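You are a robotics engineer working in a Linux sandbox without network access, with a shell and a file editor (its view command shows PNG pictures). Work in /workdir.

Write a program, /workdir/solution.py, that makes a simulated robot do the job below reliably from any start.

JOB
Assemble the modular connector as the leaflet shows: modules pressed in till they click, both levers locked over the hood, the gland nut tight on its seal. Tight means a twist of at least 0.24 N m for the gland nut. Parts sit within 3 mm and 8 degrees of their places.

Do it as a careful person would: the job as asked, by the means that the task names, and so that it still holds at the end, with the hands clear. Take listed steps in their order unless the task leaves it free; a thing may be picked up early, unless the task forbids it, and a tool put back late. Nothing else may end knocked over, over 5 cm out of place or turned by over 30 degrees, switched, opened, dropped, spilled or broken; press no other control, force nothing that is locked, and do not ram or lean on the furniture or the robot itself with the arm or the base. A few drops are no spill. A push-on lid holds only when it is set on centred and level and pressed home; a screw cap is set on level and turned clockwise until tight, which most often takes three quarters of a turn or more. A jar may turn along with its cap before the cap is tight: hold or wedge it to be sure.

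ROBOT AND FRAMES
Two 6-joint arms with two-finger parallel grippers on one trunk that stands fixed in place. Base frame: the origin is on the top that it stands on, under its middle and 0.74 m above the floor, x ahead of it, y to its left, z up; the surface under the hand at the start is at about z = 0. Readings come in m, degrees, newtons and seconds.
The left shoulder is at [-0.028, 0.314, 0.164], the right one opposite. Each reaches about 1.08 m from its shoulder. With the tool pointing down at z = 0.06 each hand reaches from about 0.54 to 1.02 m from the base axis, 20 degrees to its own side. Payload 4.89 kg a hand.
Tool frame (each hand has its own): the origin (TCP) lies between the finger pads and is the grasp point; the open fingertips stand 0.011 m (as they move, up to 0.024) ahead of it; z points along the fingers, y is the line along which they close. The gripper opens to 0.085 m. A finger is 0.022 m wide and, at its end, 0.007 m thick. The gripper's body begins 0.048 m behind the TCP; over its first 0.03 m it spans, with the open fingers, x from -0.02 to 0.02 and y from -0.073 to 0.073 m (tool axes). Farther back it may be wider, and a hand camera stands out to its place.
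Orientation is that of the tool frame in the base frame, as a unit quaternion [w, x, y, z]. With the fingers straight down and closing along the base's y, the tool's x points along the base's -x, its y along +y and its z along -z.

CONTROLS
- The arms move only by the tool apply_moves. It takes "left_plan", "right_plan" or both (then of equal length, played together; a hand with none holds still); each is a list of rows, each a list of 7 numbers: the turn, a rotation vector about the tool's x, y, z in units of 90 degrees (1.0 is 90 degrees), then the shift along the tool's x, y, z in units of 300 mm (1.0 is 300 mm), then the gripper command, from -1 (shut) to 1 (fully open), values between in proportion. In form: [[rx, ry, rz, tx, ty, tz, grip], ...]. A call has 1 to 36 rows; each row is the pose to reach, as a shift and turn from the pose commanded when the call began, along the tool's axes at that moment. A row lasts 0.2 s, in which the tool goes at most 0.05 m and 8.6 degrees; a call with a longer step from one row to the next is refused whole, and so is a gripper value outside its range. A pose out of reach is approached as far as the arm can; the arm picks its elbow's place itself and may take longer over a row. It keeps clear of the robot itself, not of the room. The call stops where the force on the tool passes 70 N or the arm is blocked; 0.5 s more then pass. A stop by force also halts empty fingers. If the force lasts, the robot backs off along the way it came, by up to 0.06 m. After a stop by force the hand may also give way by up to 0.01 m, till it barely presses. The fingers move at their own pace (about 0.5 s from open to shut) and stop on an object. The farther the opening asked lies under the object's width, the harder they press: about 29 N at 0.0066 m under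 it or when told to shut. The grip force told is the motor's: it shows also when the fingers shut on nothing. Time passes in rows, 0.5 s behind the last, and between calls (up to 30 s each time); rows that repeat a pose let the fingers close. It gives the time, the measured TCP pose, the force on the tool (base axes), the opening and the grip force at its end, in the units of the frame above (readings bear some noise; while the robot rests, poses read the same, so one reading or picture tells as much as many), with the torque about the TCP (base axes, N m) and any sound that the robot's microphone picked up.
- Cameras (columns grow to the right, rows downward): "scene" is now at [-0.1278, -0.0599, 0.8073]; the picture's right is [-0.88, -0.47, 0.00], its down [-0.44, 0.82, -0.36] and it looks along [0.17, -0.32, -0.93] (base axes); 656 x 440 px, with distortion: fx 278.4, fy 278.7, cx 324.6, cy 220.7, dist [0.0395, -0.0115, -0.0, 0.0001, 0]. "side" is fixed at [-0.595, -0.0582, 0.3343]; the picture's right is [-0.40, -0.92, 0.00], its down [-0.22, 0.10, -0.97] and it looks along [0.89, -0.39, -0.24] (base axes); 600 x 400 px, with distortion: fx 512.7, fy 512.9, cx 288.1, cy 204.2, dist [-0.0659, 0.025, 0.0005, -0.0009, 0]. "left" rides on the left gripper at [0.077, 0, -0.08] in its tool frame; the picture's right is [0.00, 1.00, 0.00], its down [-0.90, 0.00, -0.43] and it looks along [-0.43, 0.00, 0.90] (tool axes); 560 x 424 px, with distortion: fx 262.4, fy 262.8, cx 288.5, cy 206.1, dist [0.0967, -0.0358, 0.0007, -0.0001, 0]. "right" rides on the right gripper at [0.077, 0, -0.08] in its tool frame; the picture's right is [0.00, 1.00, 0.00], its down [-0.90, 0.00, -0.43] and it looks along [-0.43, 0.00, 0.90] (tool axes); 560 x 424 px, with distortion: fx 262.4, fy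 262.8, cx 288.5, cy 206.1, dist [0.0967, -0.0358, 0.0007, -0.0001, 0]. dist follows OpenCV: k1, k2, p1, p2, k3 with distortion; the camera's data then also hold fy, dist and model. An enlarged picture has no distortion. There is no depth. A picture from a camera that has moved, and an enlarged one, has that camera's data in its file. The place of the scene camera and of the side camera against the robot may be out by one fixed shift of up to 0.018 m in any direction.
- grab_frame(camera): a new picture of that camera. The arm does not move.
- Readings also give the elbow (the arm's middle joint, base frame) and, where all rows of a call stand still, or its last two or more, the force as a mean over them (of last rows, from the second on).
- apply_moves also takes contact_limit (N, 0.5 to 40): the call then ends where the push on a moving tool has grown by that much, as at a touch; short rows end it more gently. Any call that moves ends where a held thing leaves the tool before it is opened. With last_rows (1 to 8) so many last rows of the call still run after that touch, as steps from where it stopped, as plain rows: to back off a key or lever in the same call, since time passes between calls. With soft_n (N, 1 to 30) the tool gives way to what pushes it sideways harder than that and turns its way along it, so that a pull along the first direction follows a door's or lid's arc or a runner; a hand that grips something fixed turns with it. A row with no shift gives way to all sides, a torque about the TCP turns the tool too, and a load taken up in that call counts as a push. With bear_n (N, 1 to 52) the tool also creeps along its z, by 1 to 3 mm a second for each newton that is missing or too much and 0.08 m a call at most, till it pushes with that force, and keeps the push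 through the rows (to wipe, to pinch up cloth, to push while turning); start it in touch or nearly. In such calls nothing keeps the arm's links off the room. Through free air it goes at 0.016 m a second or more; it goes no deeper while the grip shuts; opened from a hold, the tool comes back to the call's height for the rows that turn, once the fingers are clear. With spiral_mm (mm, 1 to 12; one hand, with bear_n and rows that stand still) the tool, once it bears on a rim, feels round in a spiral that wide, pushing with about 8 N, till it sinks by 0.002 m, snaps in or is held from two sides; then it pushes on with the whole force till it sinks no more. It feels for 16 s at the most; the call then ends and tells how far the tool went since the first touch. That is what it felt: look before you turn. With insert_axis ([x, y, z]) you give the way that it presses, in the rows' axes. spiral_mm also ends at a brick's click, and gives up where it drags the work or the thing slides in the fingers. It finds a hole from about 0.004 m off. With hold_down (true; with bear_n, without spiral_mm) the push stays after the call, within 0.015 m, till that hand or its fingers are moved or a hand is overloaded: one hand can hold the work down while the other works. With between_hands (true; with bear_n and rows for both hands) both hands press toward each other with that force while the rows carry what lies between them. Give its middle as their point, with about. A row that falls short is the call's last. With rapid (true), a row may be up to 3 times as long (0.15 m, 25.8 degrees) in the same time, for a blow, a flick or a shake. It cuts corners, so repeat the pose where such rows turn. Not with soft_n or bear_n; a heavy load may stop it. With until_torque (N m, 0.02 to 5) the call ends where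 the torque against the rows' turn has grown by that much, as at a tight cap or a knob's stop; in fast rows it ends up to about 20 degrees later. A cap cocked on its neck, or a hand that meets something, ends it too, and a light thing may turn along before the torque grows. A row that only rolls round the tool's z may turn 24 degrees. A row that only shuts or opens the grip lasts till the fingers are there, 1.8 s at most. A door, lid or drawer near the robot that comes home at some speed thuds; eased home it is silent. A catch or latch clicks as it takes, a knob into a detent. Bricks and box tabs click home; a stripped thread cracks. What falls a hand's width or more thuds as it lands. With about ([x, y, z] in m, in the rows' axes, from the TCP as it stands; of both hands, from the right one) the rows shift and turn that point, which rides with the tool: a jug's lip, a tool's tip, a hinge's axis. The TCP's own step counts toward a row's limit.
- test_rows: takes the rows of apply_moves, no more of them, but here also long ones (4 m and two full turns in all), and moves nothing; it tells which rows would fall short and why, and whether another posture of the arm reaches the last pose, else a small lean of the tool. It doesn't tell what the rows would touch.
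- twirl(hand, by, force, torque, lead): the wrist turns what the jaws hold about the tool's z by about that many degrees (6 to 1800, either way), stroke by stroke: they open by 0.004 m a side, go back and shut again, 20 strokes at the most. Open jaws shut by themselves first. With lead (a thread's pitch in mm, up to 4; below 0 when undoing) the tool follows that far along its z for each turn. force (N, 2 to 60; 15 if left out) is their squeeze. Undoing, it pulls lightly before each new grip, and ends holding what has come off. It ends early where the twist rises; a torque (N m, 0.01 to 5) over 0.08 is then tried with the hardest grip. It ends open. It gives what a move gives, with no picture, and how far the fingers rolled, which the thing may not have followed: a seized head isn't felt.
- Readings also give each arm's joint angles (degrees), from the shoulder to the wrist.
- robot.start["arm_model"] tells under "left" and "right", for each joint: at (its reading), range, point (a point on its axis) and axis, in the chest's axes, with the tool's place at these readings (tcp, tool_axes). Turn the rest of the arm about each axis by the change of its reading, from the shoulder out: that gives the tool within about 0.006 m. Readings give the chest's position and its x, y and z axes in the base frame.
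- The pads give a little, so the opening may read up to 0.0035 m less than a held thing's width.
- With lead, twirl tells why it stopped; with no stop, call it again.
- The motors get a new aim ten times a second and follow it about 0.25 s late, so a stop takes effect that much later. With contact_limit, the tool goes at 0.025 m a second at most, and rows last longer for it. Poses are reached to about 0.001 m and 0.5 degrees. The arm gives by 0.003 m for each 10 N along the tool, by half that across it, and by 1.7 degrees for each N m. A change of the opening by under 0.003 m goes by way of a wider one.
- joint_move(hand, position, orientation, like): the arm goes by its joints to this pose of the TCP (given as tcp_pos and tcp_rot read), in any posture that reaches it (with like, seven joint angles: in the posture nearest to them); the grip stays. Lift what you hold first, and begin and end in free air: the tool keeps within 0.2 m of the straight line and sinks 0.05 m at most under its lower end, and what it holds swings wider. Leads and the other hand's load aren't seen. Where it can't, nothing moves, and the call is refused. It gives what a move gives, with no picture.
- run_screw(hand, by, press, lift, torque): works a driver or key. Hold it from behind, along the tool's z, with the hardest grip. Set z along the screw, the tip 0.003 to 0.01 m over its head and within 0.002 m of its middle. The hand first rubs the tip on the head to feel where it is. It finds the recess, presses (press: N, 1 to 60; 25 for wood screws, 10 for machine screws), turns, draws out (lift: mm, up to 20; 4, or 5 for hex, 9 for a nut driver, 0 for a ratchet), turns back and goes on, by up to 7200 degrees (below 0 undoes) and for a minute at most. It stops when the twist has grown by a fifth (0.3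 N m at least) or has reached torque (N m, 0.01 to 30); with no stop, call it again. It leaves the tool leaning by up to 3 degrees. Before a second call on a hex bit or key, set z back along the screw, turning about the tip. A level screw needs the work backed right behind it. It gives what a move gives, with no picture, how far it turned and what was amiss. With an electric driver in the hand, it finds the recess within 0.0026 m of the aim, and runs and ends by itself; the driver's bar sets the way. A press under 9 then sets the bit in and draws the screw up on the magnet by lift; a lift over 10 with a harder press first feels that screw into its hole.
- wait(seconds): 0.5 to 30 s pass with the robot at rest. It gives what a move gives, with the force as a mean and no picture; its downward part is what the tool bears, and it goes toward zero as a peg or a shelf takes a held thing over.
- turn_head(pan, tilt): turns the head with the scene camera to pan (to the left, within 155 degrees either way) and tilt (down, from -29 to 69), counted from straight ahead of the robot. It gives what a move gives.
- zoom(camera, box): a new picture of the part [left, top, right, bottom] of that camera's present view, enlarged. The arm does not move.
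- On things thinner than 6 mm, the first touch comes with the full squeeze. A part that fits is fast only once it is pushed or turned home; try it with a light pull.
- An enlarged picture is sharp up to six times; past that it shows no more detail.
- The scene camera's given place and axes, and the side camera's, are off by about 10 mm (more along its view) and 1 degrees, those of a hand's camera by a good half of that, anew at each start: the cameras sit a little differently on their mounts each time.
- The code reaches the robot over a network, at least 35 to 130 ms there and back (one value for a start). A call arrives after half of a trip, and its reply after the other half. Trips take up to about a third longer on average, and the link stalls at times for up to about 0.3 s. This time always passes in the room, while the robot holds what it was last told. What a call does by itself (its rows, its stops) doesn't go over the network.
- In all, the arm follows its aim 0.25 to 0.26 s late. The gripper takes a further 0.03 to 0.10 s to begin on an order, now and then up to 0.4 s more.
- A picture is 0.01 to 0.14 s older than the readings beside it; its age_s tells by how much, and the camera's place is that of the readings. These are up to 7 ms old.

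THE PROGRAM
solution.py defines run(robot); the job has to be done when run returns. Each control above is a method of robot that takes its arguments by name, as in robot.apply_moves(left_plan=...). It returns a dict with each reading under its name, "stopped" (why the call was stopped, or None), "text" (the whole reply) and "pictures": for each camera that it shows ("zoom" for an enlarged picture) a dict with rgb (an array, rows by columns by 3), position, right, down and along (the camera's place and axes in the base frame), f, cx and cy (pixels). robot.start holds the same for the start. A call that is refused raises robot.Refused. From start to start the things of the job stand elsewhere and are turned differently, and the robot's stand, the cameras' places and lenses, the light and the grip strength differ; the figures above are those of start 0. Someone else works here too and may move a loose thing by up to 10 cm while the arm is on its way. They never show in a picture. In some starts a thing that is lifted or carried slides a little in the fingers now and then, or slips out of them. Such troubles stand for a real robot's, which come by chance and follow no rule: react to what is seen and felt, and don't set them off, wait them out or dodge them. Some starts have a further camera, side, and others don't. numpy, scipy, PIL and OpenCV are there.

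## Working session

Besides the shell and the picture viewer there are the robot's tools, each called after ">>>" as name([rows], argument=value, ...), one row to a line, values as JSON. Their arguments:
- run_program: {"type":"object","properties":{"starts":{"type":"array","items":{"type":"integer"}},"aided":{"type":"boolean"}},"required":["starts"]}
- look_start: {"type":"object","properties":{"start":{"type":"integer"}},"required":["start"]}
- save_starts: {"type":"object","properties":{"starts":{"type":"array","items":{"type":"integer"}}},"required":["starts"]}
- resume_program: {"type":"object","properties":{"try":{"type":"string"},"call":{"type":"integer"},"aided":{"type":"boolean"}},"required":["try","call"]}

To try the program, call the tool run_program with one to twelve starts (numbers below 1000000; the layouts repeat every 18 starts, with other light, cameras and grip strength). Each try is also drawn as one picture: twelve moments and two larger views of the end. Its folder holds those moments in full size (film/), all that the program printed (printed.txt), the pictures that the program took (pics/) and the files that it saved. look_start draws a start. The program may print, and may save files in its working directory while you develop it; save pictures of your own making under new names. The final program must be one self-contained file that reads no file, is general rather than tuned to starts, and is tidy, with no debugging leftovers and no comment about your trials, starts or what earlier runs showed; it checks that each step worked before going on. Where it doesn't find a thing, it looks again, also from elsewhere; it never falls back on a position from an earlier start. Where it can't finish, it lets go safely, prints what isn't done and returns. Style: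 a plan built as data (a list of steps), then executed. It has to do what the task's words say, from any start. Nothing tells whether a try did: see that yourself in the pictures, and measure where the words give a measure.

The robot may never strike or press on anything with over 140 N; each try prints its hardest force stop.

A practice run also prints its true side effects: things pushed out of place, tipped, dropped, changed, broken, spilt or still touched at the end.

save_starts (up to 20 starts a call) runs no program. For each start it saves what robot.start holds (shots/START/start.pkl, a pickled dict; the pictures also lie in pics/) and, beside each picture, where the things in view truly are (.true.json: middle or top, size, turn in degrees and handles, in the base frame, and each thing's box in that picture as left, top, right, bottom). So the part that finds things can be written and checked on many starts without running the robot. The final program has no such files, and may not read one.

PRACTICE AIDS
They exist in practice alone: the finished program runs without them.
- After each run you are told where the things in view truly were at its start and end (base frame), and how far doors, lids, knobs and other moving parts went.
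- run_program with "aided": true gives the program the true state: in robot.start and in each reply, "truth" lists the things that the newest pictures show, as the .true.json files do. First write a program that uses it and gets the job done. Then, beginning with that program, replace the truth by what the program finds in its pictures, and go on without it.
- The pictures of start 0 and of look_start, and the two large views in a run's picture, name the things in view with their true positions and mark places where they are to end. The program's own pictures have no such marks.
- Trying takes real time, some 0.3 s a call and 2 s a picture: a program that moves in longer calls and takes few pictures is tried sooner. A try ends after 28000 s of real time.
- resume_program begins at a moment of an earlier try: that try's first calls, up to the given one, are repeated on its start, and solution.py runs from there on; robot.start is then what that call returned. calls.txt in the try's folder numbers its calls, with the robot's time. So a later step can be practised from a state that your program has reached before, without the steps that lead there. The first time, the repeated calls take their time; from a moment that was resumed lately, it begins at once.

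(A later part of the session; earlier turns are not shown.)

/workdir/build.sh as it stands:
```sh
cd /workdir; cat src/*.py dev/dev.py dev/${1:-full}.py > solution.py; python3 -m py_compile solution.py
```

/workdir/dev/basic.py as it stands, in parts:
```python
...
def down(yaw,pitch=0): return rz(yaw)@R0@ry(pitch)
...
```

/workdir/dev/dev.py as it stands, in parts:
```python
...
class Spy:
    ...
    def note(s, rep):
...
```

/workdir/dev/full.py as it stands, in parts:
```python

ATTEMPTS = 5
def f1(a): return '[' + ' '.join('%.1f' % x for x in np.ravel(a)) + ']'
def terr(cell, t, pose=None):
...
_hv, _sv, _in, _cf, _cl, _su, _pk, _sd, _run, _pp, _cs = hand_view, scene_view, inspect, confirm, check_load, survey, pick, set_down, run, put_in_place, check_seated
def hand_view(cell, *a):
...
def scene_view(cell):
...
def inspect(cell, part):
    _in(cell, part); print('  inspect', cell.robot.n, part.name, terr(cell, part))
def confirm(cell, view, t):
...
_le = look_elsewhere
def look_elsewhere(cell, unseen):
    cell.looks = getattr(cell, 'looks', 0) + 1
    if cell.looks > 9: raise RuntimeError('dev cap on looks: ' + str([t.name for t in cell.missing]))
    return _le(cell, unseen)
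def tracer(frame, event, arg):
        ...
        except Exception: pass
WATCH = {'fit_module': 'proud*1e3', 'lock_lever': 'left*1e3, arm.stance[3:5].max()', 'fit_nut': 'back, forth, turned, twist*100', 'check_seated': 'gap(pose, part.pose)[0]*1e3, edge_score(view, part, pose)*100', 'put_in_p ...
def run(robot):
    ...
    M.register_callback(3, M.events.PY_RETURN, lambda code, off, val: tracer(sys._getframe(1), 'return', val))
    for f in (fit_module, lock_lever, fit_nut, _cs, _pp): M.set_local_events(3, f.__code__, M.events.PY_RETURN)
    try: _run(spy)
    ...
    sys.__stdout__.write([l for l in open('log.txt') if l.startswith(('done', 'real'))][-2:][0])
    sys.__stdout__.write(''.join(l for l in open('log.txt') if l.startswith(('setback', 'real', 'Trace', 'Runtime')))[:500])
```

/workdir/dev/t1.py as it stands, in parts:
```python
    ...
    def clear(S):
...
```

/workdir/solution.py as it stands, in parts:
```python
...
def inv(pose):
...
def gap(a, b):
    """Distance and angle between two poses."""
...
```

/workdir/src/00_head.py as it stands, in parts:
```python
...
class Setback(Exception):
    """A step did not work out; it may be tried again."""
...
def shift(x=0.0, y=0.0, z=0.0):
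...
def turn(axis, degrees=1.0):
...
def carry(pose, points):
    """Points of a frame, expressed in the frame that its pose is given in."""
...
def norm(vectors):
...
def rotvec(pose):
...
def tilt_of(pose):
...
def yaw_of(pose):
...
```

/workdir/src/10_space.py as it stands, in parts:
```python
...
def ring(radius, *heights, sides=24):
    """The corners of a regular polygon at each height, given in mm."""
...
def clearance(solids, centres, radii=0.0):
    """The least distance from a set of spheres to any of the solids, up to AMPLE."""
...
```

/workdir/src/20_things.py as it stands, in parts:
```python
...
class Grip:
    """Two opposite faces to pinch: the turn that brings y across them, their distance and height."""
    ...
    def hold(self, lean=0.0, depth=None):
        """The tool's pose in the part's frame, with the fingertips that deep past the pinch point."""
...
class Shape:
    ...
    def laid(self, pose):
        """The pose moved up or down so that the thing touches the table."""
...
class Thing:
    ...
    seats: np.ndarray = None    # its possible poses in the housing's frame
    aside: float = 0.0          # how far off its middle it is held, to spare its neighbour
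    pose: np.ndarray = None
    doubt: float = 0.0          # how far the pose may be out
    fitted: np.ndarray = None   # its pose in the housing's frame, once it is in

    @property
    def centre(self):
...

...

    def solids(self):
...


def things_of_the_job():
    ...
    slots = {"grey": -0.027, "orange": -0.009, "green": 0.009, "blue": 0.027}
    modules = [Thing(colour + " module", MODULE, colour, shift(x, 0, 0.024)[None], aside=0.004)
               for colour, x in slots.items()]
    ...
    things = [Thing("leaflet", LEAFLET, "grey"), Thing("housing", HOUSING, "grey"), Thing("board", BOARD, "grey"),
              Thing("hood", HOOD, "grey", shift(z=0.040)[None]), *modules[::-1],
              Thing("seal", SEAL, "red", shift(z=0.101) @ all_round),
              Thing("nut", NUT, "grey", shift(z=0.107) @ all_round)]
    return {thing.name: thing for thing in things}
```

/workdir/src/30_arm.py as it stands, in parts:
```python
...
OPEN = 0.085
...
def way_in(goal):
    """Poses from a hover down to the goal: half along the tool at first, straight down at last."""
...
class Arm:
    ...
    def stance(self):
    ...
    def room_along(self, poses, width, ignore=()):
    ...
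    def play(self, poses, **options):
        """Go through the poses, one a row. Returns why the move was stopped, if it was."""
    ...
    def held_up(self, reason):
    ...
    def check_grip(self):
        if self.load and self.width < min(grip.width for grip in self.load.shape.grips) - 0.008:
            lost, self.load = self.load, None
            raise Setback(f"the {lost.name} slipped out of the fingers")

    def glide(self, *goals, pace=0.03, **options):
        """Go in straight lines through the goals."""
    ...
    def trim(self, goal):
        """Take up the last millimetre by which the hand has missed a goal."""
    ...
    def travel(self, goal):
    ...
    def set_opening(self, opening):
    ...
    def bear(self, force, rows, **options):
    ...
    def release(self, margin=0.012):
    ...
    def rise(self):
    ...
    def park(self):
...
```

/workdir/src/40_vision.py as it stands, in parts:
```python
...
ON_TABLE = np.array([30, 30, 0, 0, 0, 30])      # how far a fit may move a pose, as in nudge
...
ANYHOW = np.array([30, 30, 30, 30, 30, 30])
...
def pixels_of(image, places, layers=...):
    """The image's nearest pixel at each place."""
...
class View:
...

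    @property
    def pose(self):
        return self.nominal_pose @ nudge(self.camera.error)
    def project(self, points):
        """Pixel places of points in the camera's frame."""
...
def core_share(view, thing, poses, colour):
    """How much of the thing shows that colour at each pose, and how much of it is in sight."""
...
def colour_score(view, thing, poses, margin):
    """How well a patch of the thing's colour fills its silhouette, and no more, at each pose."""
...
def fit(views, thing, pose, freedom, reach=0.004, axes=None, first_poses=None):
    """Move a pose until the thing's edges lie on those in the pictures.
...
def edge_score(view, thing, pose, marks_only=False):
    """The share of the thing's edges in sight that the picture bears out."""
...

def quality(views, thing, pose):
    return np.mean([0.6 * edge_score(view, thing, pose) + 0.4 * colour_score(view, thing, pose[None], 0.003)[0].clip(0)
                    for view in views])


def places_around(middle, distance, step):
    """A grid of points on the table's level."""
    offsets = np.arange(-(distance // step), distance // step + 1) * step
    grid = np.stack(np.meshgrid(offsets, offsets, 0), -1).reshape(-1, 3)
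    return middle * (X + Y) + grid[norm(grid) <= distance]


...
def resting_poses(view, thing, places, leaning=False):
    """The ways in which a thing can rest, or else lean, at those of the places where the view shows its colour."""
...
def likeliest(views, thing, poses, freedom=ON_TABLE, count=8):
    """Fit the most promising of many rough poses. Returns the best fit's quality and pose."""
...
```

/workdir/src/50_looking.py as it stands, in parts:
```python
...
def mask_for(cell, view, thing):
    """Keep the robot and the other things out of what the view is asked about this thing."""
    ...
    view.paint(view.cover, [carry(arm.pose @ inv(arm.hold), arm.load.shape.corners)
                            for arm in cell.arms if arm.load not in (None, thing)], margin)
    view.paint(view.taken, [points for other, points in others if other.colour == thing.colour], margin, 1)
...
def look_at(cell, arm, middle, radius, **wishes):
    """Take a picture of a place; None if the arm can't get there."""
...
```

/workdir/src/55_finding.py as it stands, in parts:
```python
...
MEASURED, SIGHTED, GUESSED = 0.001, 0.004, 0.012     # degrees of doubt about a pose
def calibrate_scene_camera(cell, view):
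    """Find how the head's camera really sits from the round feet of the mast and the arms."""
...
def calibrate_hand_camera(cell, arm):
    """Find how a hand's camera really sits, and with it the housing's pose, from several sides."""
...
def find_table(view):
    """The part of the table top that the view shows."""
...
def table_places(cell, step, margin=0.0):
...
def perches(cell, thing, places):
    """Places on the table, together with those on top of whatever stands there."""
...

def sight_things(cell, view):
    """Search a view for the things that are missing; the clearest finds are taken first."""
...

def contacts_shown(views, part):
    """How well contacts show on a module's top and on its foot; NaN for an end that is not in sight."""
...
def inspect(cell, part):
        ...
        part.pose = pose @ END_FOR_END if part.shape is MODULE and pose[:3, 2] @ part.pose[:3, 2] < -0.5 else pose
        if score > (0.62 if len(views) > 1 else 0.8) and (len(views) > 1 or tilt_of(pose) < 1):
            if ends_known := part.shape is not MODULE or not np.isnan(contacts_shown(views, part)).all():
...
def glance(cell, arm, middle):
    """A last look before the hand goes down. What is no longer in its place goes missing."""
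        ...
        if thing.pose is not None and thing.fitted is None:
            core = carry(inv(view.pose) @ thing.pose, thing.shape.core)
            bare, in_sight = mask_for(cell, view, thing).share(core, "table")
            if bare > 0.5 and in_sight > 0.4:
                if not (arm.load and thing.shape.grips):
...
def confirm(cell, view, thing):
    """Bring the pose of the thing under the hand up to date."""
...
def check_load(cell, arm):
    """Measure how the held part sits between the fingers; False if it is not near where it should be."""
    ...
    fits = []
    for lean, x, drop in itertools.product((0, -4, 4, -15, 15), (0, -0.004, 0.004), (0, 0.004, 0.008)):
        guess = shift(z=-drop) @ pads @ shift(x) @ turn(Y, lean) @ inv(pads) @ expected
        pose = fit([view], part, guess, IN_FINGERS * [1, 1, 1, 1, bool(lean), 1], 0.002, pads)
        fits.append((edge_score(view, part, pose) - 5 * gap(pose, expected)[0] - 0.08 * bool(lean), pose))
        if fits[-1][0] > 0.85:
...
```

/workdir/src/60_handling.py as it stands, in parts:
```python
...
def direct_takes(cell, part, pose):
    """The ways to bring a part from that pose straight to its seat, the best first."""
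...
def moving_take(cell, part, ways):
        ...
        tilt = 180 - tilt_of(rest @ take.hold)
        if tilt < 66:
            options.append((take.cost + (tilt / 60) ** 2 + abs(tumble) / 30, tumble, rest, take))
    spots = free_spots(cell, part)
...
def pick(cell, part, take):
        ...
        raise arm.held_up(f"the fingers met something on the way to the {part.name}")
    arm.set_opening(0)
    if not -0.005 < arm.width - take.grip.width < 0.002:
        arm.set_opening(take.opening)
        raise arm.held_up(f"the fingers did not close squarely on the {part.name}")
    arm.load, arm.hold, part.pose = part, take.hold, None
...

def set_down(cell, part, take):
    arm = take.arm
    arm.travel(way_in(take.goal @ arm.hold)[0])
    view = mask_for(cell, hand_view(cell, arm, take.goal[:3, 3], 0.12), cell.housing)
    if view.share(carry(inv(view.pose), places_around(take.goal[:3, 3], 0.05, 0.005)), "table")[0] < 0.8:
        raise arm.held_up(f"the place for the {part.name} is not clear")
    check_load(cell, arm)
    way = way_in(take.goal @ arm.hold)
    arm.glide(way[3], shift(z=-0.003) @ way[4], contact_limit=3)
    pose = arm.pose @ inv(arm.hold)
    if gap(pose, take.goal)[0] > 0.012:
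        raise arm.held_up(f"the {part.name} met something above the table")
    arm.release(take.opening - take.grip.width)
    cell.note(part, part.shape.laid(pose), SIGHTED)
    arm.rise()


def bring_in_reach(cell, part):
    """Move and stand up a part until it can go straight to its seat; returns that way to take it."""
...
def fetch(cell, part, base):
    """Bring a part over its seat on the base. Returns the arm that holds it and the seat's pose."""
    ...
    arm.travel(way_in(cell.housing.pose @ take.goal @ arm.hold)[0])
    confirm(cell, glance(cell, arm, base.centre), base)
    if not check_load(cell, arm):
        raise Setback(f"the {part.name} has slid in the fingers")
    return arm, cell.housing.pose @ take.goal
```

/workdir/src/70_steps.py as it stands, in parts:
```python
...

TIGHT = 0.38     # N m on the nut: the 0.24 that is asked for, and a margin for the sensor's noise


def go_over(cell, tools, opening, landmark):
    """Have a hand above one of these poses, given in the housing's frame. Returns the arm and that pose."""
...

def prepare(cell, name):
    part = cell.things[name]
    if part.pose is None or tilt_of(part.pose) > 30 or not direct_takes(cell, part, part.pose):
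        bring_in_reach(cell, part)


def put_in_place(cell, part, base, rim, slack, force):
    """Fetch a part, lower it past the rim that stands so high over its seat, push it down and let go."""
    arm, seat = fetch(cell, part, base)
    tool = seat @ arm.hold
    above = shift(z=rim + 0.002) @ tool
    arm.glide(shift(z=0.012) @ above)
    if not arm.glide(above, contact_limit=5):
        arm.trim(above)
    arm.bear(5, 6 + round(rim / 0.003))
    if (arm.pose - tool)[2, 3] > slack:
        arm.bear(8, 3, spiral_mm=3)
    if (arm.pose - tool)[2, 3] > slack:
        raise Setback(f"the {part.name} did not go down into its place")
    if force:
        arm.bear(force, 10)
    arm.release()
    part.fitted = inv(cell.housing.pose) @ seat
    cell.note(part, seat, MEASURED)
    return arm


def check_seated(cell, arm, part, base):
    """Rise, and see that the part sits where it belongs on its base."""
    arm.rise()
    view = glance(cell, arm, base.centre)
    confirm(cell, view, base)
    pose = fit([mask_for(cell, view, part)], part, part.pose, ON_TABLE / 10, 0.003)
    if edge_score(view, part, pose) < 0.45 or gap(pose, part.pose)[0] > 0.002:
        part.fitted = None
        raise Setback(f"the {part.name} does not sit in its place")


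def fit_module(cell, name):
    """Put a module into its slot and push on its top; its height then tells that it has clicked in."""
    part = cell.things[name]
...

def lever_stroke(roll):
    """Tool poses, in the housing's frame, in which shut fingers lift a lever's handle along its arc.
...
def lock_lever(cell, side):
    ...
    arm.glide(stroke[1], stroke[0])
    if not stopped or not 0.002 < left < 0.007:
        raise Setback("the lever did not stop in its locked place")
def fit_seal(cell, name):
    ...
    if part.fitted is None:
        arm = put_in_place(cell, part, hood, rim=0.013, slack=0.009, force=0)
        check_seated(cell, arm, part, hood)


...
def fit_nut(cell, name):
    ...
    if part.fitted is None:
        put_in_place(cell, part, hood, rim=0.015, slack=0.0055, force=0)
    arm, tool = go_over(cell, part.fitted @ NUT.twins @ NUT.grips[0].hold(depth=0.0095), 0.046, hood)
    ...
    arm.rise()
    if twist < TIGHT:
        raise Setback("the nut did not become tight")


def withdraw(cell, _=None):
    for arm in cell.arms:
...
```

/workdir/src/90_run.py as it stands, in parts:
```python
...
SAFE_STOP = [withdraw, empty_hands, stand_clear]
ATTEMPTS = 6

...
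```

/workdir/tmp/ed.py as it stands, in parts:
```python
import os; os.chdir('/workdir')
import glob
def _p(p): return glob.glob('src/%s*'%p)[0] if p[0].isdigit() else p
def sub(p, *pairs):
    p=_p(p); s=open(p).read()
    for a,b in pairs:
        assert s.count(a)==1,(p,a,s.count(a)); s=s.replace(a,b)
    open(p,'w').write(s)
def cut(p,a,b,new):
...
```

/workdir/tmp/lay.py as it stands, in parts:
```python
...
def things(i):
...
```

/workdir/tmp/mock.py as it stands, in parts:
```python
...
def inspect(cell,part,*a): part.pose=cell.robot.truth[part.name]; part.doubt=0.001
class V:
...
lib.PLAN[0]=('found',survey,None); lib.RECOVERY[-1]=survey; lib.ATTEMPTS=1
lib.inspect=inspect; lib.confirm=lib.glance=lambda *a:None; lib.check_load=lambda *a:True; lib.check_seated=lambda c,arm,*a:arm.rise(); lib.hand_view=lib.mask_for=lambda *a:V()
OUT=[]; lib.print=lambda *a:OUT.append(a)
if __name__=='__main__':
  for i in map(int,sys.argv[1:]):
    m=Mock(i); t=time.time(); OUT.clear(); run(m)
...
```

```bash
cd /workdir/tmp && cat > p3.py <<'EOF'
from ed import *
sub('20',
("""    aside: float = 0.0          # how far off its middle it is held, to spare its neighbour
""","""    rim: float = 0.0            # how high over its seat it begins to go in
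    slack: float = 0.0          # how high over its seat it may stand when it is in but not pushed home
    aside: float = 0.0          # how far off its middle it is held, to spare its neighbour
"""),
("""once it is in
""","""once it is in
    whereabouts: np.ndarray = None
"""),
("shift(x, 0, 0.024)[None], aside=0.004)","shift(x, 0, 0.024)[None], 0.023, 0.019, aside=0.004)"),
('shift(z=0.040)[None])','shift(z=0.040)[None], 0.026, 0.0055)'),
('shift(z=0.101) @ all_round)','shift(z=0.101) @ all_round, 0.013, 0.009)'),
('shift(z=0.107) @ all_round)','shift(z=0.107) @ all_round, 0.015, 0.0055)'))
sub('30',
("""            lost, self.load = self.load, None
""","""            lost, self.load = self.load, None
            lost.whereabouts = self.pose[:3, 3]
"""))
cut('40','def quality(','def places_around','''def quality(views, thing, pose):
    """How well the views bear out a pose. In front of things of the same colour only edges tell much."""
    scores = []
    for view in views:
        mingled = pixels_of(view.taken, view.project(carry(inv(view.pose) @ pose, thing.shape.core))).mean()
        colour = colour_score(view, thing, pose[None], 0.003)[0].clip(0, 1 - 0.7 * mingled)
        scores.append(0.6 * edge_score(view, thing, pose) + 0.4 * colour)
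    return np.mean(scores)


''')
cut('55','def sight_things','def contacts_shown','''def possible_poses(cell, view, thing, places, leaning=False):
    """Rough poses for a thing at these places. A part may also lie on other things, or be in its seat."""
    if not thing.shape.grips:
        return resting_poses(view, thing, places)
    poses = [resting_poses(view, thing, perches(cell, thing, places), lean) for lean in {False, leaning}]
    if cell.housing.pose is not None and norm(places - cell.housing.pose[:3, 3]).min() < 0.02:
        poses += [shift(z=height) @ cell.housing.pose @ thing.seats for height in np.arange(0, thing.rim, 0.003)]
    return np.concatenate(poses)


def sight_things(cell, view):
    """Search a view for the things that are missing; the clearest finds are taken first."""
    for least in (0.72, 0.55):
        for thing in cell.missing:
            poses = possible_poses(cell, mask_for(cell, view, thing), thing, table_places(cell, thing.shape.step))
            score, pose = likeliest([view], thing, poses)
            if score > (least if thing.colour == "grey" and thing.shape.grips else 0.45):
                sure = score > 0.72 and view.camera.calibrated and gap(pose, thing.shape.laid(pose))[0] < 0.003
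                cell.note(thing, pose, SIGHTED if sure else GUESSED)


def look_elsewhere(cell, places, odds):
    """Send a hand's camera to where the missing things most likely are; the odds for that place go down."""
    known = [thing.centre for thing in cell.things.values() if thing.pose is not None]
    hints = [thing.whereabouts for thing in cell.missing if thing.whereabouts is not None] or [np.mean(known, 0)]
    weights = (norm(places[:, None] - places) < 0.08) * np.exp(-norm((places - hints[0])[:, :2]) / 0.1)
    for _ in range(12):
        middle = places[(weights @ odds * odds ** 0.1).argmax()]
        odds[norm(places - middle) < 0.06] *= 0.3
        for arm in sorted(cell.arms, key=lambda arm: abs(norm(arm.chain.base - middle) - 0.55)):
            if view := look_at(cell, arm, middle + 0.01 * Z, 0.15):
                return view
    return None


def look_closer(cell):
    """Settle what the first sight has left in doubt."""
    for arm in sorted(cell.arms, key=lambda arm: norm(arm.chain.base - cell.housing.centre)):
        if not arm.camera.calibrated:
            calibrate_hand_camera(cell, arm)
    for part in cell.things.values():
        if part.shape.grips and part.pose is not None and part.fitted is None and part.doubt == GUESSED:
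            inspect(cell, part)
            if part.pose is not None:
                part.fitted = seat_taken(cell, part)


def seat_taken(cell, part):
    """The seat into which the part has sunk, if it has."""
    poses = inv(cell.housing.pose) @ part.pose @ part.shape.twins
    offset = min(inv(part.seats[0]) @ poses, key=lambda offset: norm(rotvec(offset)))
    yaw = yaw_of(offset) if len(part.seats) > 1 else 0
    if norm(offset[:2, 3]) < 0.003 and offset[2, 3] < part.slack and gap(offset, turn(Z, yaw))[1] < 8:
        return part.seats[0] @ turn(Z, yaw)
    return None


def survey(cell, _=None):
    """Find everything afresh: with the head's camera, then with the hands' where that one cannot see."""
    for arm in cell.arms:
        if cell.things["leaflet"].pose is None and arm.pose[2, 3] < 0.33:
            arm.glide(shift(z=0.34 - arm.pose[2, 3]) @ arm.aim)
    for arm in sorted(cell.arms, key=lambda arm: arm.stance[0]):
        arm.park()
    view = scene_view(cell)
    if not cell.camera.calibrated:
        calibrate_scene_camera(cell, view)
    for thing in cell.things.values():
        thing.pose = None
    cell.table = find_table(mask_for(cell, view, cell.housing))
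    places = table_places(cell, 0.02)
    odds = 1.0 * (clearance(cell.feet, places[:, None]) > 0.005)
    for _ in range(14):
        sight_things(cell, view)
        if cell.things["leaflet"].pose is None:
            break
        bare, in_sight = mask_for(cell, view, cell.housing).share(
            carry(inv(view.pose), places[:, None] + ring(20, 0, sides=12)), "table", anywhere=True)
        odds *= np.where(in_sight < 1, 1, np.where(bare > 0.9, 0.01, 0.4))
        odds *= clearance(cell.things["leaflet"].solids(), places[:, None]) > 0
        if cell.housing.pose is not None:
            look_closer(cell)
        if not cell.missing:
            return
        if not (view := look_elsewhere(cell, places, odds)):
            break
    raise Setback("not found: " + ", ".join(thing.name for thing in cell.missing))


def measure(cell, views, part):
    """The quality and pose of the best fit of a part near its known place: resting, or else leaning."""
    places = places_around(part.centre, 0.03, part.shape.step)
    score, pose = likeliest(views, part, possible_poses(cell, views[0], part, places))
    if len(views) > 1:
        poses = np.concatenate([possible_poses(cell, views[-1], part, places, leaning=True), part.pose[None]])
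        free_score, free_pose = likeliest(views, part, poses, ANYHOW)
        if free_score > score + 0.05:
            return free_score, free_pose
    return score, pose


''')
sub('55',
("if score > (0.62 if len(views) > 1 else 0.8) and (len(views) > 1 or tilt_of(pose) < 1):",
 "if score > (0.72 if len(views) > 1 else 0.8) and (len(views) > 1 or tilt_of(pose) < 1 and pose[2, 3] < 0.003):"),
("""            core = carry(inv(view.pose) @ thing.pose, thing.shape.core)
            bare, in_sight = mask_for(cell, view, thing).share(core, "table")
""","""            bare, in_sight = core_share(mask_for(cell, view, thing), thing, thing.pose, "table")
"""),
("""    for lean, x, drop in itertools.product((0, -4, 4, -15, 15), (0, -0.004, 0.004), (0, 0.004, 0.008)):""",
"""    drops = np.arange(0, 0.6 * part.shape.radius + 0.002, 0.004)
    for lean, x, drop in itertools.product((0, -4, 4, -15, 15), (0, -0.004, 0.004), drops):"""),
("- 5 * gap(pose, expected)[0] -","- min(5 * gap(pose, expected)[0], 0.06) -"))
sub('50',("""                            for arm in cell.arms if arm.load not in (None, thing)], margin)""","""                            for arm in cell.arms if arm.load not in (None, thing)], 0.003)"""))
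cut('60','def set_down','def bring_in_reach','''def set_down(cell, part, take):
    arm = take.arm
    arm.travel(way_in(take.goal @ arm.hold)[0])
    if check_load(cell, arm):
        view = mask_for(cell, hand_view(cell, arm, take.goal[:3, 3], 0.12), cell.housing)
        bare, in_sight = view.share(carry(inv(view.pose), places_around(take.goal[:3, 3], 0.045, 0.005)), "table")
        if (1 - bare) * in_sight > 0.1:
            raise arm.held_up(f"the place for the {part.name} is not clear")
    way = way_in(take.goal @ arm.hold)
    arm.glide(way[3], shift(z=-0.003) @ way[4], contact_limit=3)
    pose = arm.pose @ inv(arm.hold)
    arm.release(take.opening - take.grip.width)
    cell.note(part, part.shape.laid(pose), SIGHTED)
    arm.rise()


''')
sub('60',
("""    confirm(cell, glance(cell, arm, base.centre), base)
    if not check_load(cell, arm):
        raise Setback(f"the {part.name} has slid in the fingers")
""","""    if not check_load(cell, arm):
        raise Setback(f"the {part.name} has slid in the fingers")
    confirm(cell, glance(cell, arm, base.centre), base)
"""),
("options.append((take.cost + (tilt / 60) ** 2 + abs(tumble) / 30, tumble, rest, take))",
 "options.append((take.cost + (tilt / 60) ** 2 + abs(tumble) / 30, tumble, rest, take))"),
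("        if tilt < 66:\n","        if tilt < 66 and any(abs(rest[2, :3] @ way[2, :3]) > 0.97 for way in part.shape.rests):\n"))
cut('90','    @property\n    def heart','    @property\n    def assembly','')
sub('90',("ATTEMPTS = 6","ATTEMPTS = 10"))
cut('70','def prepare','def lever_stroke','''def prepare(cell, name):
    part = cell.things[name]
    if part.fitted is None and (part.pose is None or tilt_of(part.pose) > 30 or not direct_takes(cell, part, part.pose)):
        bring_in_reach(cell, part)


def put_in_place(cell, part, base, force=0):
    """Fetch a part, lower it into its seat on the base, push it down and let go."""
    arm, seat = fetch(cell, part, base)
    tool = seat @ arm.hold
    above = shift(z=part.rim + 0.002) @ tool
    arm.glide(shift(z=0.012) @ above)
    if not arm.glide(above, contact_limit=5):
        arm.trim(above)
    arm.bear(5, 6 + round(part.rim / 0.003))
    if (arm.pose - tool)[2, 3] > part.slack:
        arm.bear(8, 3, spiral_mm=3)
    if (arm.pose - tool)[2, 3] > part.slack:
        raise Setback(f"the {part.name} did not go down into its place")
    if force:
        arm.bear(force, 10)
    arm.release()
    part.fitted = inv(cell.housing.pose) @ seat
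    cell.note(part, seat, MEASURED)
    return arm


def not_fitted(part, trouble):
    part.fitted = None
    return Setback(f"the {part.name} {trouble}")


def check_seated(cell, arm, part, base):
    """Rise, and see that the part sits where it belongs on its base."""
    arm.rise()
    view = glance(cell, arm, base.centre)
    confirm(cell, view, base)
    pose = fit([mask_for(cell, view, part)], part, part.pose, ON_TABLE / 10, 0.003)
    if edge_score(view, part, pose) < 0.45 or gap(pose, part.pose)[0] > 0.002:
        raise not_fitted(part, "does not sit in its place")


def push_home(cell, part, base, forces):
    """Push on a part's top with shut fingers, harder if need be, and check by its height that it is home."""
    top = part.shape.corners[:, 2].max()
    pushes = part.fitted @ shift(x=part.aside) @ part.shape.twins[:6] @ Grip(0, 0, top, 0).hold()
    arm, tool = go_over(cell, pushes, 0, base)
    arm.glide(shift(z=0.025) @ tool)
    arm.set_opening(0)
    arm.glide(shift(z=0.001) @ tool, contact_limit=8)
    for force in forces:
        arm.bear(force, 8)
        if (proud := (arm.pose - tool)[2, 3]) < 0.001:
            break
    arm.rise()
    if abs(proud) > 0.002:
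        raise not_fitted(part, "is not home")


def fit_module(cell, name):
    part = cell.things[name]
    if part.fitted is None:
        put_in_place(cell, part, cell.housing, force=25)
    push_home(cell, part, cell.housing, forces=(25, 45))


def fit_hood(cell, name):
    part = cell.things[name]
    if part.fitted is None:
        check_seated(cell, put_in_place(cell, part, cell.housing), part, cell.housing)


''')
sub('70',("""        arm = put_in_place(cell, part, hood, rim=0.013, slack=0.009, force=0)
        check_seated(cell, arm, part, hood)
""","""        check_seated(cell, put_in_place(cell, part, hood), part, hood)
"""),
("put_in_place(cell, part, hood, rim=0.015, slack=0.0055, force=0)","put_in_place(cell, part, hood)"),
("""        arm.set_opening(0)
        stopped = arm.play(arm.aim @ turn""","""        arm.set_opening(0)
        if not 0.026 < arm.width < 0.036:
            break
        stopped = arm.play(arm.aim @ turn"""),
("""    arm.rise()
    if twist < TIGHT:
        raise Setback("the nut did not become tight")
""","""    if twist < TIGHT:
        raise not_fitted(part, "did not become tight")
    part.fitted = shift(z=-THREAD_RUN) @ part.fitted @ turn(Z, -angle)
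    push_home(cell, part, hood, forces=(5,))
"""),
("a margin for the sensor's noise\n","a margin for the sensor's noise\nTHREAD_RUN = 0.004     # how far the nut goes down its thread\n"),
("""            arm.release()
        arm.rise()
""","""            arm.release()
        arm.rise()
        higher = shift(z=np.array([0.02, 0.04, 0.06])) @ arm.aim
        if arm.pose[2, 3] < 0.2 and arm.room_along(higher, arm.width) > 0:
            arm.glide(higher[-1])
"""))
EOF
python3 p3.py; cat mock.py all.sh v7.py | head -150
```

```text
import lib,time
from lib import *
import lay
NAMES={'connector housing':'housing','connector hood':'hood','gland seal':'seal','gland nut':'nut','grey power module':'grey module','orange signal module':'orange module','green data module':'green module','blue air module':'blue module','leaflet':'leaflet','module board':'board'}
def layout(i):
    th={}
    for k in sorted(map(int,os.listdir('/workdir/shots')),reverse=True):
        if k%18==i: th.update(lay.things(k))
    out={}
    for n,t in th.items():
        if n not in NAMES: continue
        P=shift(*t['centre'][:2],t['foot_top_z'][0])@turn(Z,t['yaw'])
        if t['tilt']>45: P=shift(*t['centre'])@turn(Z,t['yaw'])@(turn(Y,90) if t['centre'][2]<0.01 else turn(X,90))@shift(z=-0.021)
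        out[NAMES[n]]=P
    out.setdefault('leaflet',shift(-0.166,-0.05)@turn(Z,89)); out.setdefault('board',out['housing']@shift(-0.3 if i in(0,7,9) else -0.22,-0.05 if i in(0,7,9) else 0)); out.setdefault('seal',shift(0.1,0.05))
    return out
class Mock:
    class Refused(Exception): pass
    def __init__(s,i,truth=None):
        s.start=pickle.load(open(f'/workdir/shots/{i if i!=13 else 31}/start.pkl','rb')); s.truth=truth or layout(i)
        s.T={h:rpose(s.start,h) for h in CH}; s.w={h:0.085 for h in CH}; s.t=0; s.calls=0; s.held=None; s.picks=[]; s.turned=0
    def reply(s,stopped=None):
        r={'stopped':stopped,'t':s.t,'text':''}
        for h,T in s.T.items():
            q=Rotation.from_matrix(T[:3,:3]).as_quat(); r.update({h+'_tcp_pos':T[:3,3].tolist(),h+'_tcp_rot':[q[3],*q[:3]],h+'_grip_width':s.w[h],h+'_contact_force':[0,0,0],h+'_moment':[0,0,0.4]})
        return r
    def test_rows(s,**k): return {'text':'every row is in reach'}
    def wait(s,**k): return s.reply()
    def apply_moves(s,left_plan=None,right_plan=None,**k):
        h='left' if left_plan else 'right'; rows=np.array(left_plan or right_plan); assert 1<=len(rows)<=36
        P=np.concatenate([s.T[h][None],s.T[h]@nudge(np.c_[rows[:,3:6]*300,rows[:,:3]*90])]); d,a=gap(P[:-1],P[1:])
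        assert d.max()<=0.05 and (a.max()<=8.6 or a.max()<=24 and abs(rows[:,[0,1,3,4,5]]).max()<1e-6),(d.max(),a.max())
        s.T[h]=P[-1]; s.t+=0.2*len(rows)+0.7; s.calls+=1; w=(rows[-1,6]+1)*0.0425; st=None
        if k.get('contact_limit')==7: s.T[h]=blend(P[-2],P[-1],-0.5); st='force'
        if 'bear_n' in k and 'until_torque' not in k:
            if s.held: s.T[h]=shift(z=s.cell.things[s.held[1]].seats[0][2,3]-(s.T[h]@s.held[2])[2,3])@s.T[h]
            else: s.T[h][2,3]=0.0896
        if 'until_torque' in k:
            s.turned+=a.sum(); st='torque' if s.turned>1100 else None
        if s.held and s.held[0]==h:
            s.truth[s.held[1]]=s.T[h]@s.held[2]
            if w>0.001: s.held=None; s.w[h]=w
        else:
            if w<0.001 and s.w[h]>0.001:
                tip=carry(s.T[h],np.array([[x,0,0.021] for x in(-0.01,0,0.01)]))
                for n,t in s.cell.things.items():
                    if t.shape.grips and (t.fitted is None or n=='nut') and clearance([b.at(s.truth[n]) for b in t.shape.solids],tip)<0.0:
                        rel=inv(s.T[h])@s.truth[n]; s.held=(h,n,rel); w=np.ptp(carry(rel,next(b for b in t.shape.solids[::-1 if n=='hood' and rel[2,3]>0.075 else 1] if b.at(s.truth[n]).distance(tip).min()<0).corners)[:,1]); s.picks.append(f'{h[0]}:{n.split()[0]}@{180-tilt_of(s.T[h]):.0f}' if t.fitted is None else '.')
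            s.w[h]=w
        return s.reply(st)
def survey(cell,_=None):
    cell.robot.cell=cell
    for arm in cell.arms:
        if arm.pose[2,3]<0.34: arm.glide(shift(z=0.34-arm.pose[2,3])@arm.aim)
    for arm in cell.arms: arm.park()
    for n,t in cell.things.items(): t.pose=cell.robot.truth[n]; t.doubt=0.004
    cell.table=solid(slab(*TABLE,-1000,1000))
TABLE=-280,620,-750,750
def inspect(cell,part,*a): part.pose=cell.robot.truth[part.name]; part.doubt=0.001
class V:
    pose=shift()
    def share(s,*a): return 1,1
lib.PLAN[0]=('found',survey,None); lib.RECOVERY[-1]=survey; lib.ATTEMPTS=1
lib.inspect=inspect; lib.confirm=lib.glance=lambda *a:None; lib.check_load=lambda *a:True; lib.check_seated=lambda c,arm,*a:arm.rise(); lib.hand_view=lib.mask_for=lambda *a:V()
OUT=[]; lib.print=lambda *a:OUT.append(a)
if __name__=='__main__':
  for i in map(int,sys.argv[1:]):
    m=Mock(i); t=time.time(); OUT.clear(); run(m)
    print(i,[str(a[1]) for a in OUT if a[0]=='setback:'],f'cpu {time.time()-t:.0f} sim {m.t:.0f} calls {m.calls}',' '.join(m.picks),flush=True)
OMP_NUM_THREADS=1 timeout 550 python3 mock.py $(seq 0 8) > m1.txt 2>&1 & OMP_NUM_THREADS=1 timeout 550 python3 mock.py $(seq 9 17) > m2.txt 2>&1; wait; cat m1.txt m2.txt
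from vis import *
ims=[]
for r in sorted(glob.glob('/workdir/runs/015*')):
    r=r.split('/')[-1]; c=calibrated(r); v=load(c,files(r,'scene')[0]); calibrate_scene_camera(c,v); c.housing.pose=None
    c.table=find_table(mask_for(c,v,c.housing)); t0=time.time(); sight_things(c,v); print(r,[t.name for t in c.missing],[t.name for t in c.things.values() if t.doubt==GUESSED],round(time.time()-t0))
    for n,t in c.things.items():
        if not t.shape.grips: continue
        vs=[mask_for(c,load(c,f),t) for f in files(r,n.split()[0])]
        if t.pose is None: t.pose=tpose(vs[0].truth[n])
        t0=time.time(); q1,p1=measure(c,vs[:1],t); q,p=measure(c,vs,t); t.pose=p
        print(f'  {n[:6]:6} {q1:.2f} {q:.2f} tilt {tilt_of(p):.0f} z {t.centre[2]*1e3:.1f}',err(t,p,vs[0].truth[n]).round(1),((carry(p1,t.shape.centre[None])[0]-t.centre)*1e3).round(1),end_patterns(vs,p) if 'mod' in n else '',f'{time.time()-t0:.1f}s')
        if q<0.8 or 1<tilt_of(p)<80: ims+=[draw(canvas(v),v,t,p)[60:360,100:460] for v in vs]
grid('a',ims[:20],5)
```

```bash
cd /workdir/tmp && cat > p4.py <<'EOF'
from ed import *
sub('70',
("""    top = part.shape.corners[:, 2].max()
    pushes = part.fitted @ shift(x=part.aside) @ part.shape.twins[:6] @ Grip(0, 0, top, 0).hold()
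""","""    on_top = Grip(part.shape.grips[0].yaw, 0, part.shape.corners[:, 2].max(), 0)
    pushes = part.fitted @ shift(x=part.aside) @ part.shape.twins @ on_top.hold()
"""),
("THREAD_RUN = 0.004     # how far the nut goes down its thread","NUT_HOME = 0.103     # the height at which it then stands"),
("shift(z=-THREAD_RUN) @ part.fitted @ turn(Z, -angle)","shift(z=NUT_HOME) @ turn(Z, yaw_of(part.fitted) - angle)"),
("0.002 < left < 0.007","0.002 < left < 0.008"))
sub('dev/full.py',("ATTEMPTS = 5\n",""),
("def look_elsewhere(cell, unseen):","def look_elsewhere(cell, *unseen):"),("_le(cell, unseen)","_le(cell, *unseen)"),("cell.looks > 9","cell.looks > 16"),
("'fit_module': 'proud*1e3'","'push_home': 'proud*1e3'"),("(fit_module, lock_lever","(push_home, lock_lever"),
("    _in(cell, part); print('  inspect', cell.robot.n, part.name, terr(cell, part))","    SCORES.clear(); _in(cell, part); print('  inspect', cell.robot.n, part.name, SCORES, terr(cell, part))\nSCORES, _me = [], measure\ndef measure(*a):\n    r = _me(*a); SCORES.append(round(float(r[0]), 2)); return r"),
("if l.startswith(('setback', 'real', 'Trace', 'Runtime')))[:500])","if l.startswith(('setback', 'real', 'Trace', 'Runtime'))).replace('setback: the ', '').replace(' out of the fingers', '').replace(' module', '').replace('\\n', '; ')[:400])"))
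sub('dev/dev.py',("> 1800","> 2700"))
sub('tmp/mock.py',("else: s.T[h][2,3]=0.0896","else: s.T[h][2,3]=0.0896 if s.T[h][2,3]<0.12 else 0.1493"),("(t.fitted is None or n=='nut')","(t.fitted is None or n=='nut')"))
sub('tmp/v7.py',("end_patterns(vs,p)","contacts_shown(vs,t)"))
EOF
python3 p4.py; cd ..; cat > dev/drops_only.py <<'EOF'

DROP = dict(left=None, dice=None, seen={})
_pk2, _get = pick, Spy.__getattr__
def pick(cell, part, take):
    DROP['dice'] = dice = DROP['dice'] or np.random.default_rng(int(cell.camera.f * 1000) + SALT)
    DROP.update(left=None, cell=cell)
    if dice.random() < CHANCE.get(part.name, CHANCE['']) and part.name not in DROP['seen']: DROP['left'] = int(dice.integers(*ROWS))
    _pk2(cell, part, take)
def spy_get(s, k):
    f = _get(s, k)
    def g(**a):
        h = 'left' if 'left_plan' in a else 'right'
        arm = DROP['left'] is not None and DROP['cell'].arms[h == 'right']
        if arm and arm.load and 'bear_n' not in a:
            rows = np.array(a[h + '_plan']); n = DROP['left']; DROP['left'] -= len(rows)
            if DROP['left'] < 0:
                DROP['left'] = None; DROP['seen'][arm.load.name] = 1
                rows = rows[:n + 3]; rows[n:, 6] = 2 * (arm.width + 0.004) / OPEN - 1
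                f(**{h + '_plan': rows.tolist()}); rep = dict(f(**{h + '_plan': [[0] * 6 + [-1]] * 2}))
                print('  DROP', arm.load.name, rep[h + '_tcp_pos'], rep[h + '_grip_width'])
                rep['stopped'] = 'the held thing left the tool'; return rep
        return f(**a)
    return g if k == 'apply_moves' else f
Spy.__getattr__ = spy_get
EOF
cat > drops.sh <<'EOF'
cd /workdir; (cat dev/full.py dev/drops_only.py; echo "$1") > dev/drops.py; bash build.sh drops
EOF
grep -n heart src/*; cd tmp; bash all.sh
```

```text
0 [] cpu 6 sim 560 calls 194 r:orange@10 r:green@10 r:seal@10 l:grey@0 l:orange@0 l:green@0 l:blue@0 l:hood@0 l:seal@0 l:nut@0 . . . .
1 [] cpu 4 sim 485 calls 177 l:grey@30 r:blue@40 r:grey@0 r:orange@0 r:green@0 r:blue@0 r:hood@0 r:seal@0 r:nut@0 . . . .
2 [] cpu 2 sim 448 calls 168 l:nut@20 r:grey@0 r:orange@0 r:green@0 r:blue@0 r:hood@0 r:seal@0 r:nut@0 . . . .
3 [] cpu 4 sim 509 calls 189 l:grey@0 l:orange@0 r:grey@0 r:orange@0 r:green@0 r:blue@0 r:hood@0 r:seal@0 r:nut@0 . . . . .
4 [] cpu 16 sim 612 calls 211 l:orange@0 l:green@10 l:hood@0 l:seal@30 r:grey@0 r:orange@0 r:green@0 r:blue@0 r:hood@0 r:seal@0 r:nut@0 . . . .
5 [] cpu 6 sim 541 calls 189 l:grey@0 l:orange@30 l:blue@0 r:grey@0 r:orange@0 r:green@0 r:blue@0 r:hood@0 r:seal@0 r:nut@0 . . . .
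6 [] cpu 15 sim 534 calls 182 r:blue@20 l:grey@0 l:orange@0 r:green@0 l:blue@0 r:hood@0 l:seal@0 r:nut@0 . . . .
7 [] cpu 9 sim 609 calls 216 r:grey@0 r:orange@0 r:hood@20 r:seal@0 l:grey@0 l:orange@0 l:green@0 l:blue@0 l:hood@0 l:seal@0 l:nut@0 . . . . . .
8 [] cpu 7 sim 460 calls 172 l:hood@10 l:grey@0 l:orange@0 l:green@0 l:blue@0 l:hood@0 r:seal@0 l:nut@0 . . . .
9 [] cpu 19 sim 731 calls 236 r:orange@10 l:green@10 l:green@30 l:blue@10 r:hood@0 r:nut@30 l:grey@0 l:orange@0 l:green@0 l:blue@0 l:hood@0 l:seal@0 l:nut@0 . . . .
10 [] cpu 7 sim 579 calls 214 l:grey@10 l:orange@0 l:green@0 l:seal@0 r:grey@0 r:orange@0 r:green@0 r:blue@0 r:hood@0 r:seal@0 r:nut@0 . . . . . .
11 [] cpu 8 sim 546 calls 194 l:grey@0 l:orange@30 l:green@30 r:grey@0 r:orange@0 r:green@0 r:blue@0 r:hood@0 r:seal@0 r:nut@0 . . . .
12 [] cpu 8 sim 493 calls 175 l:orange@30 r:grey@0 l:orange@0 l:green@0 l:blue@0 r:hood@0 l:seal@0 l:nut@0 . . . .
13 [] cpu 10 sim 591 calls 206 l:orange@30 l:green@10 l:blue@10 l:seal@0 r:grey@0 r:orange@0 r:green@0 r:blue@0 r:hood@0 r:seal@0 r:nut@0 . . . .
14 [] cpu 3 sim 495 calls 182 l:orange@10 l:nut@10 r:grey@0 r:orange@0 r:green@0 r:blue@0 r:hood@0 r:seal@0 r:nut@0 . . . .
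15 [] cpu 15 sim 495 calls 181 l:green@0 l:blue@30 r:grey@0 r:orange@0 r:green@0 r:blue@0 r:hood@0 r:seal@0 r:nut@0 . . . .
16 [] cpu 12 sim 537 calls 188 l:grey@20 l:seal@30 r:grey@0 r:orange@0 r:green@0 r:blue@0 r:hood@0 r:seal@0 r:nut@0 . . . .
17 [] cpu 10 sim 481 calls 168 l:grey@0 l:orange@0 l:green@0 l:blue@0 r:hood@0 r:seal@0 l:nut@0 . . . .
```

```bash
cd /workdir/tmp && OMP_NUM_THREADS=1 timeout 560 python3 v7.py 2>&1 | cut -c1-130
```

```text
015_start0 [] ['blue module'] 16
  hood   0.86 0.85 tilt 0 z 37.1 [-0.5 -0.4  0.1] [ 0.   0.2 -0. ]  4.9s
  blue m 0.64 0.97 tilt 163 z 24.1 [  0.4   0.5 162.8] [ 3.1 -0.4 -3.1] [nan  1.] 2.4s
  green  0.95 0.88 tilt 0 z 21.0 [0.1 0.4 0.7] [0.  0.2 0. ] [ 1. nan] 2.1s
  orange 0.98 0.93 tilt 0 z 21.0 [-0.1 -0.4  0.4] [-0.   0.1  0. ] [ 1. nan] 1.9s
  grey m 0.95 0.96 tilt 0 z 21.0 [-0.5 -0.1  0.4] [-0. -0.  0.] [ 1. nan] 2.5s
  seal   1.00 1.00 tilt 0 z 10.5 [0.4 0.2 4.4] [-0.1  0.   0. ]  3.4s
  nut    0.95 0.96 tilt 0 z 11.3 [-0.1  0.2  1.1] [ 0.  -0.1  0. ]  3.1s
015_start1 [] [] 14
  hood   0.84 0.87 tilt 0 z 37.0 [ 0.3 -0.5  0.5] [ 0.1 -0.   0. ]  4.9s
  blue m 0.99 0.94 tilt 90 z 7.3 [  0.    0.2 177.5] [-0.   0.1  0. ] [ nan 0.22] 2.3s
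  green  0.88 0.90 tilt 0 z 21.0 [-0.   0.6  0.2] [-0.2  0.2 -0. ] [ 1. nan] 1.7s
  orange 0.98 0.96 tilt 0 z 21.0 [-0.2 -0.4  1.8] [-0.   0.1 -0. ] [ 1. nan] 2.0s
  grey m 0.98 0.97 tilt 90 z 7.3 [ 0.1  0.4 93.1] [-0.   0.2  0. ] [nan  1.] 3.1s
  seal   1.00 1.00 tilt 0 z 10.5 [ 0.3 -0.2  3. ] [0.1 0.  0. ]  3.0s
  nut    0.92 0.90 tilt 0 z 11.3 [0.1 0.4 0.1] [0.1 0.  0. ]  3.0s
015_start4 [] [] 16
  hood   0.82 0.88 tilt 0 z 37.1 [0.7 0.3 0.6] [-0.1 -0.3 -0. ]  5.2s
  blue m 0.95 0.95 tilt 0 z 21.0 [-0.4 -0.   0.9] [0.6 0.1 0. ] [ 1. nan] 2.2s
  green  0.85 0.83 tilt 0 z 21.0 [-0.1  0.5  0.3] [ 0.3 -0.5  0. ] [ 1. nan] 1.5s
  orange 0.95 0.95 tilt 0 z 21.0 [ 0.1 -0.5  0.3] [0.9 1.  0. ] [ 1. nan] 1.6s
  grey m 0.98 0.93 tilt 0 z 21.0 [0.4 0.  0.7] [0.3 0.2 0. ] [ 1. nan] 2.4s
  seal   1.00 1.00 tilt 0 z 10.5 [-0.1 -0.   4.4] [-0.  -0.1  0. ]  3.0s
  nut    0.94 0.94 tilt 0 z 11.3 [ 0.3 -0.   0.7] [-0.1  0.2  0. ]  3.4s
015_start5 [] [] 16
  hood   0.91 0.89 tilt 0 z 37.0 [-0.7  0.4  0.8] [ 0.1 -0.1  0. ]  5.2s
  blue m 0.96 0.94 tilt 0 z 21.0 [ 0.3 -0.3  0.7] [-0.2 -0.2  0. ] [ 1. nan] 2.4s
  green  0.93 0.93 tilt 0 z 21.0 [-0.2  0.2  1.5] [-0.5 -0.   0. ] [ 1. nan] 2.3s
  orange 0.99 0.95 tilt 90 z 7.3 [-0.2 -0.3 97.4] [-0.3  0.2  0. ] [nan nan] 3.0s
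  grey m 0.88 0.97 tilt 179 z 20.7 [ -0.3  -0.7 178.5] [0.1 0.1 0.3] [nan  1.] 2.0s
  seal   1.00 1.00 tilt 0 z 10.5 [-0.  -0.1  5.8] [0.  0.2 0. ]  3.2s
  nut    0.92 0.91 tilt 0 z 11.3 [-0.4  0.2  1.3] [ 0.1 -0.1  0. ]  3.4s
015_start8 [] ['leaflet'] 17
  hood   0.87 0.88 tilt 0 z 37.0 [0.1 0.1 0.2] [0. 0. 0.]  5.7s
  blue m 0.96 0.96 tilt 0 z 21.0 [-0.6 -0.4  0.2] [ 0.   0.3 -0. ] [ 1. nan] 2.5s
  green  0.96 0.89 tilt 0 z 21.0 [0.3 0.3 1.1] [ 0.  -0.1  0. ] [ 1. nan] 1.9s
  orange 0.96 0.96 tilt 0 z 21.0 [-0.4  0.1  1.1] [-0.1  0.   0. ] [ 1. nan] 1.8s
  grey m 0.96 0.95 tilt 0 z 21.0 [ 0.5 -0.2  0.2] [ 0.1 -0.   0. ] [ 1. nan] 1.8s
  seal   1.00 1.00 tilt 0 z 10.5 [0.3 0.6 0.2] [-0.3 -0.2  0. ]  2.9s
  nut    0.95 0.95 tilt 0 z 11.3 [ 0.2 -0.3  0.9] [-0.  -0.1  0. ]  3.2s
015_start9 ['nut'] [] 19
  hood   0.88 0.85 tilt 0 z 37.1 [-0.1 -0.6  0.4] [ 0.6  0.3 -0. ]  5.2s
  blue m 0.94 0.96 tilt 0 z 21.0 [-0.5  0.1  0.9] [0.4 0.2 0. ] [ 1. nan] 2.0s
  green  0.94 0.94 tilt 90 z 6.8 [-0.3  0.1 23.9] [0.4 0.5 0.5] [nan  1.] 2.5s
  orange 0.98 0.97 tilt 0 z 21.0 [-0.8 -0.   0.6] [-0. -0.  0.] [ 1. nan] 2.2s
  grey m 0.90 0.96 tilt 0 z 21.0 [ 0.4 -0.5  0.7] [-0.2  0.5  0. ] [ 1. nan] 1.8s
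  seal   1.00 0.90 tilt 0 z 10.5 [-0.8 -0.2  6.2] [-0. -0.  0.]  2.8s
  nut    0.90 0.91 tilt 0 z 11.3 [-0.3 -0.6  0.3] [ 0.3 -0.2 -0. ]  3.0s
Traceback (most recent call last):
  File "/workdir/tmp/v7.py", line 13, in <module>
    grid('a',ims[:20],5)
    ~~~~^^^^^^^^^^^^^^^^
  File "/workdir/tmp/lib.py", line 8, in grid
    H,W=ims[0].shape[:2]; ims=[cv2.resize(i,(W,H),interpolation=cv2.INTER_AREA) for i in ims]
        ~~~^^^
IndexError: list index out of range
```

```bash
cd /workdir && bash drops.sh "SALT, CHANCE, ROWS = 0, {'': 0.3, 'hood': 0.8, 'nut': 0.8, 'seal': 0.5}, (3, 44)"
```

```text
(no output)
```

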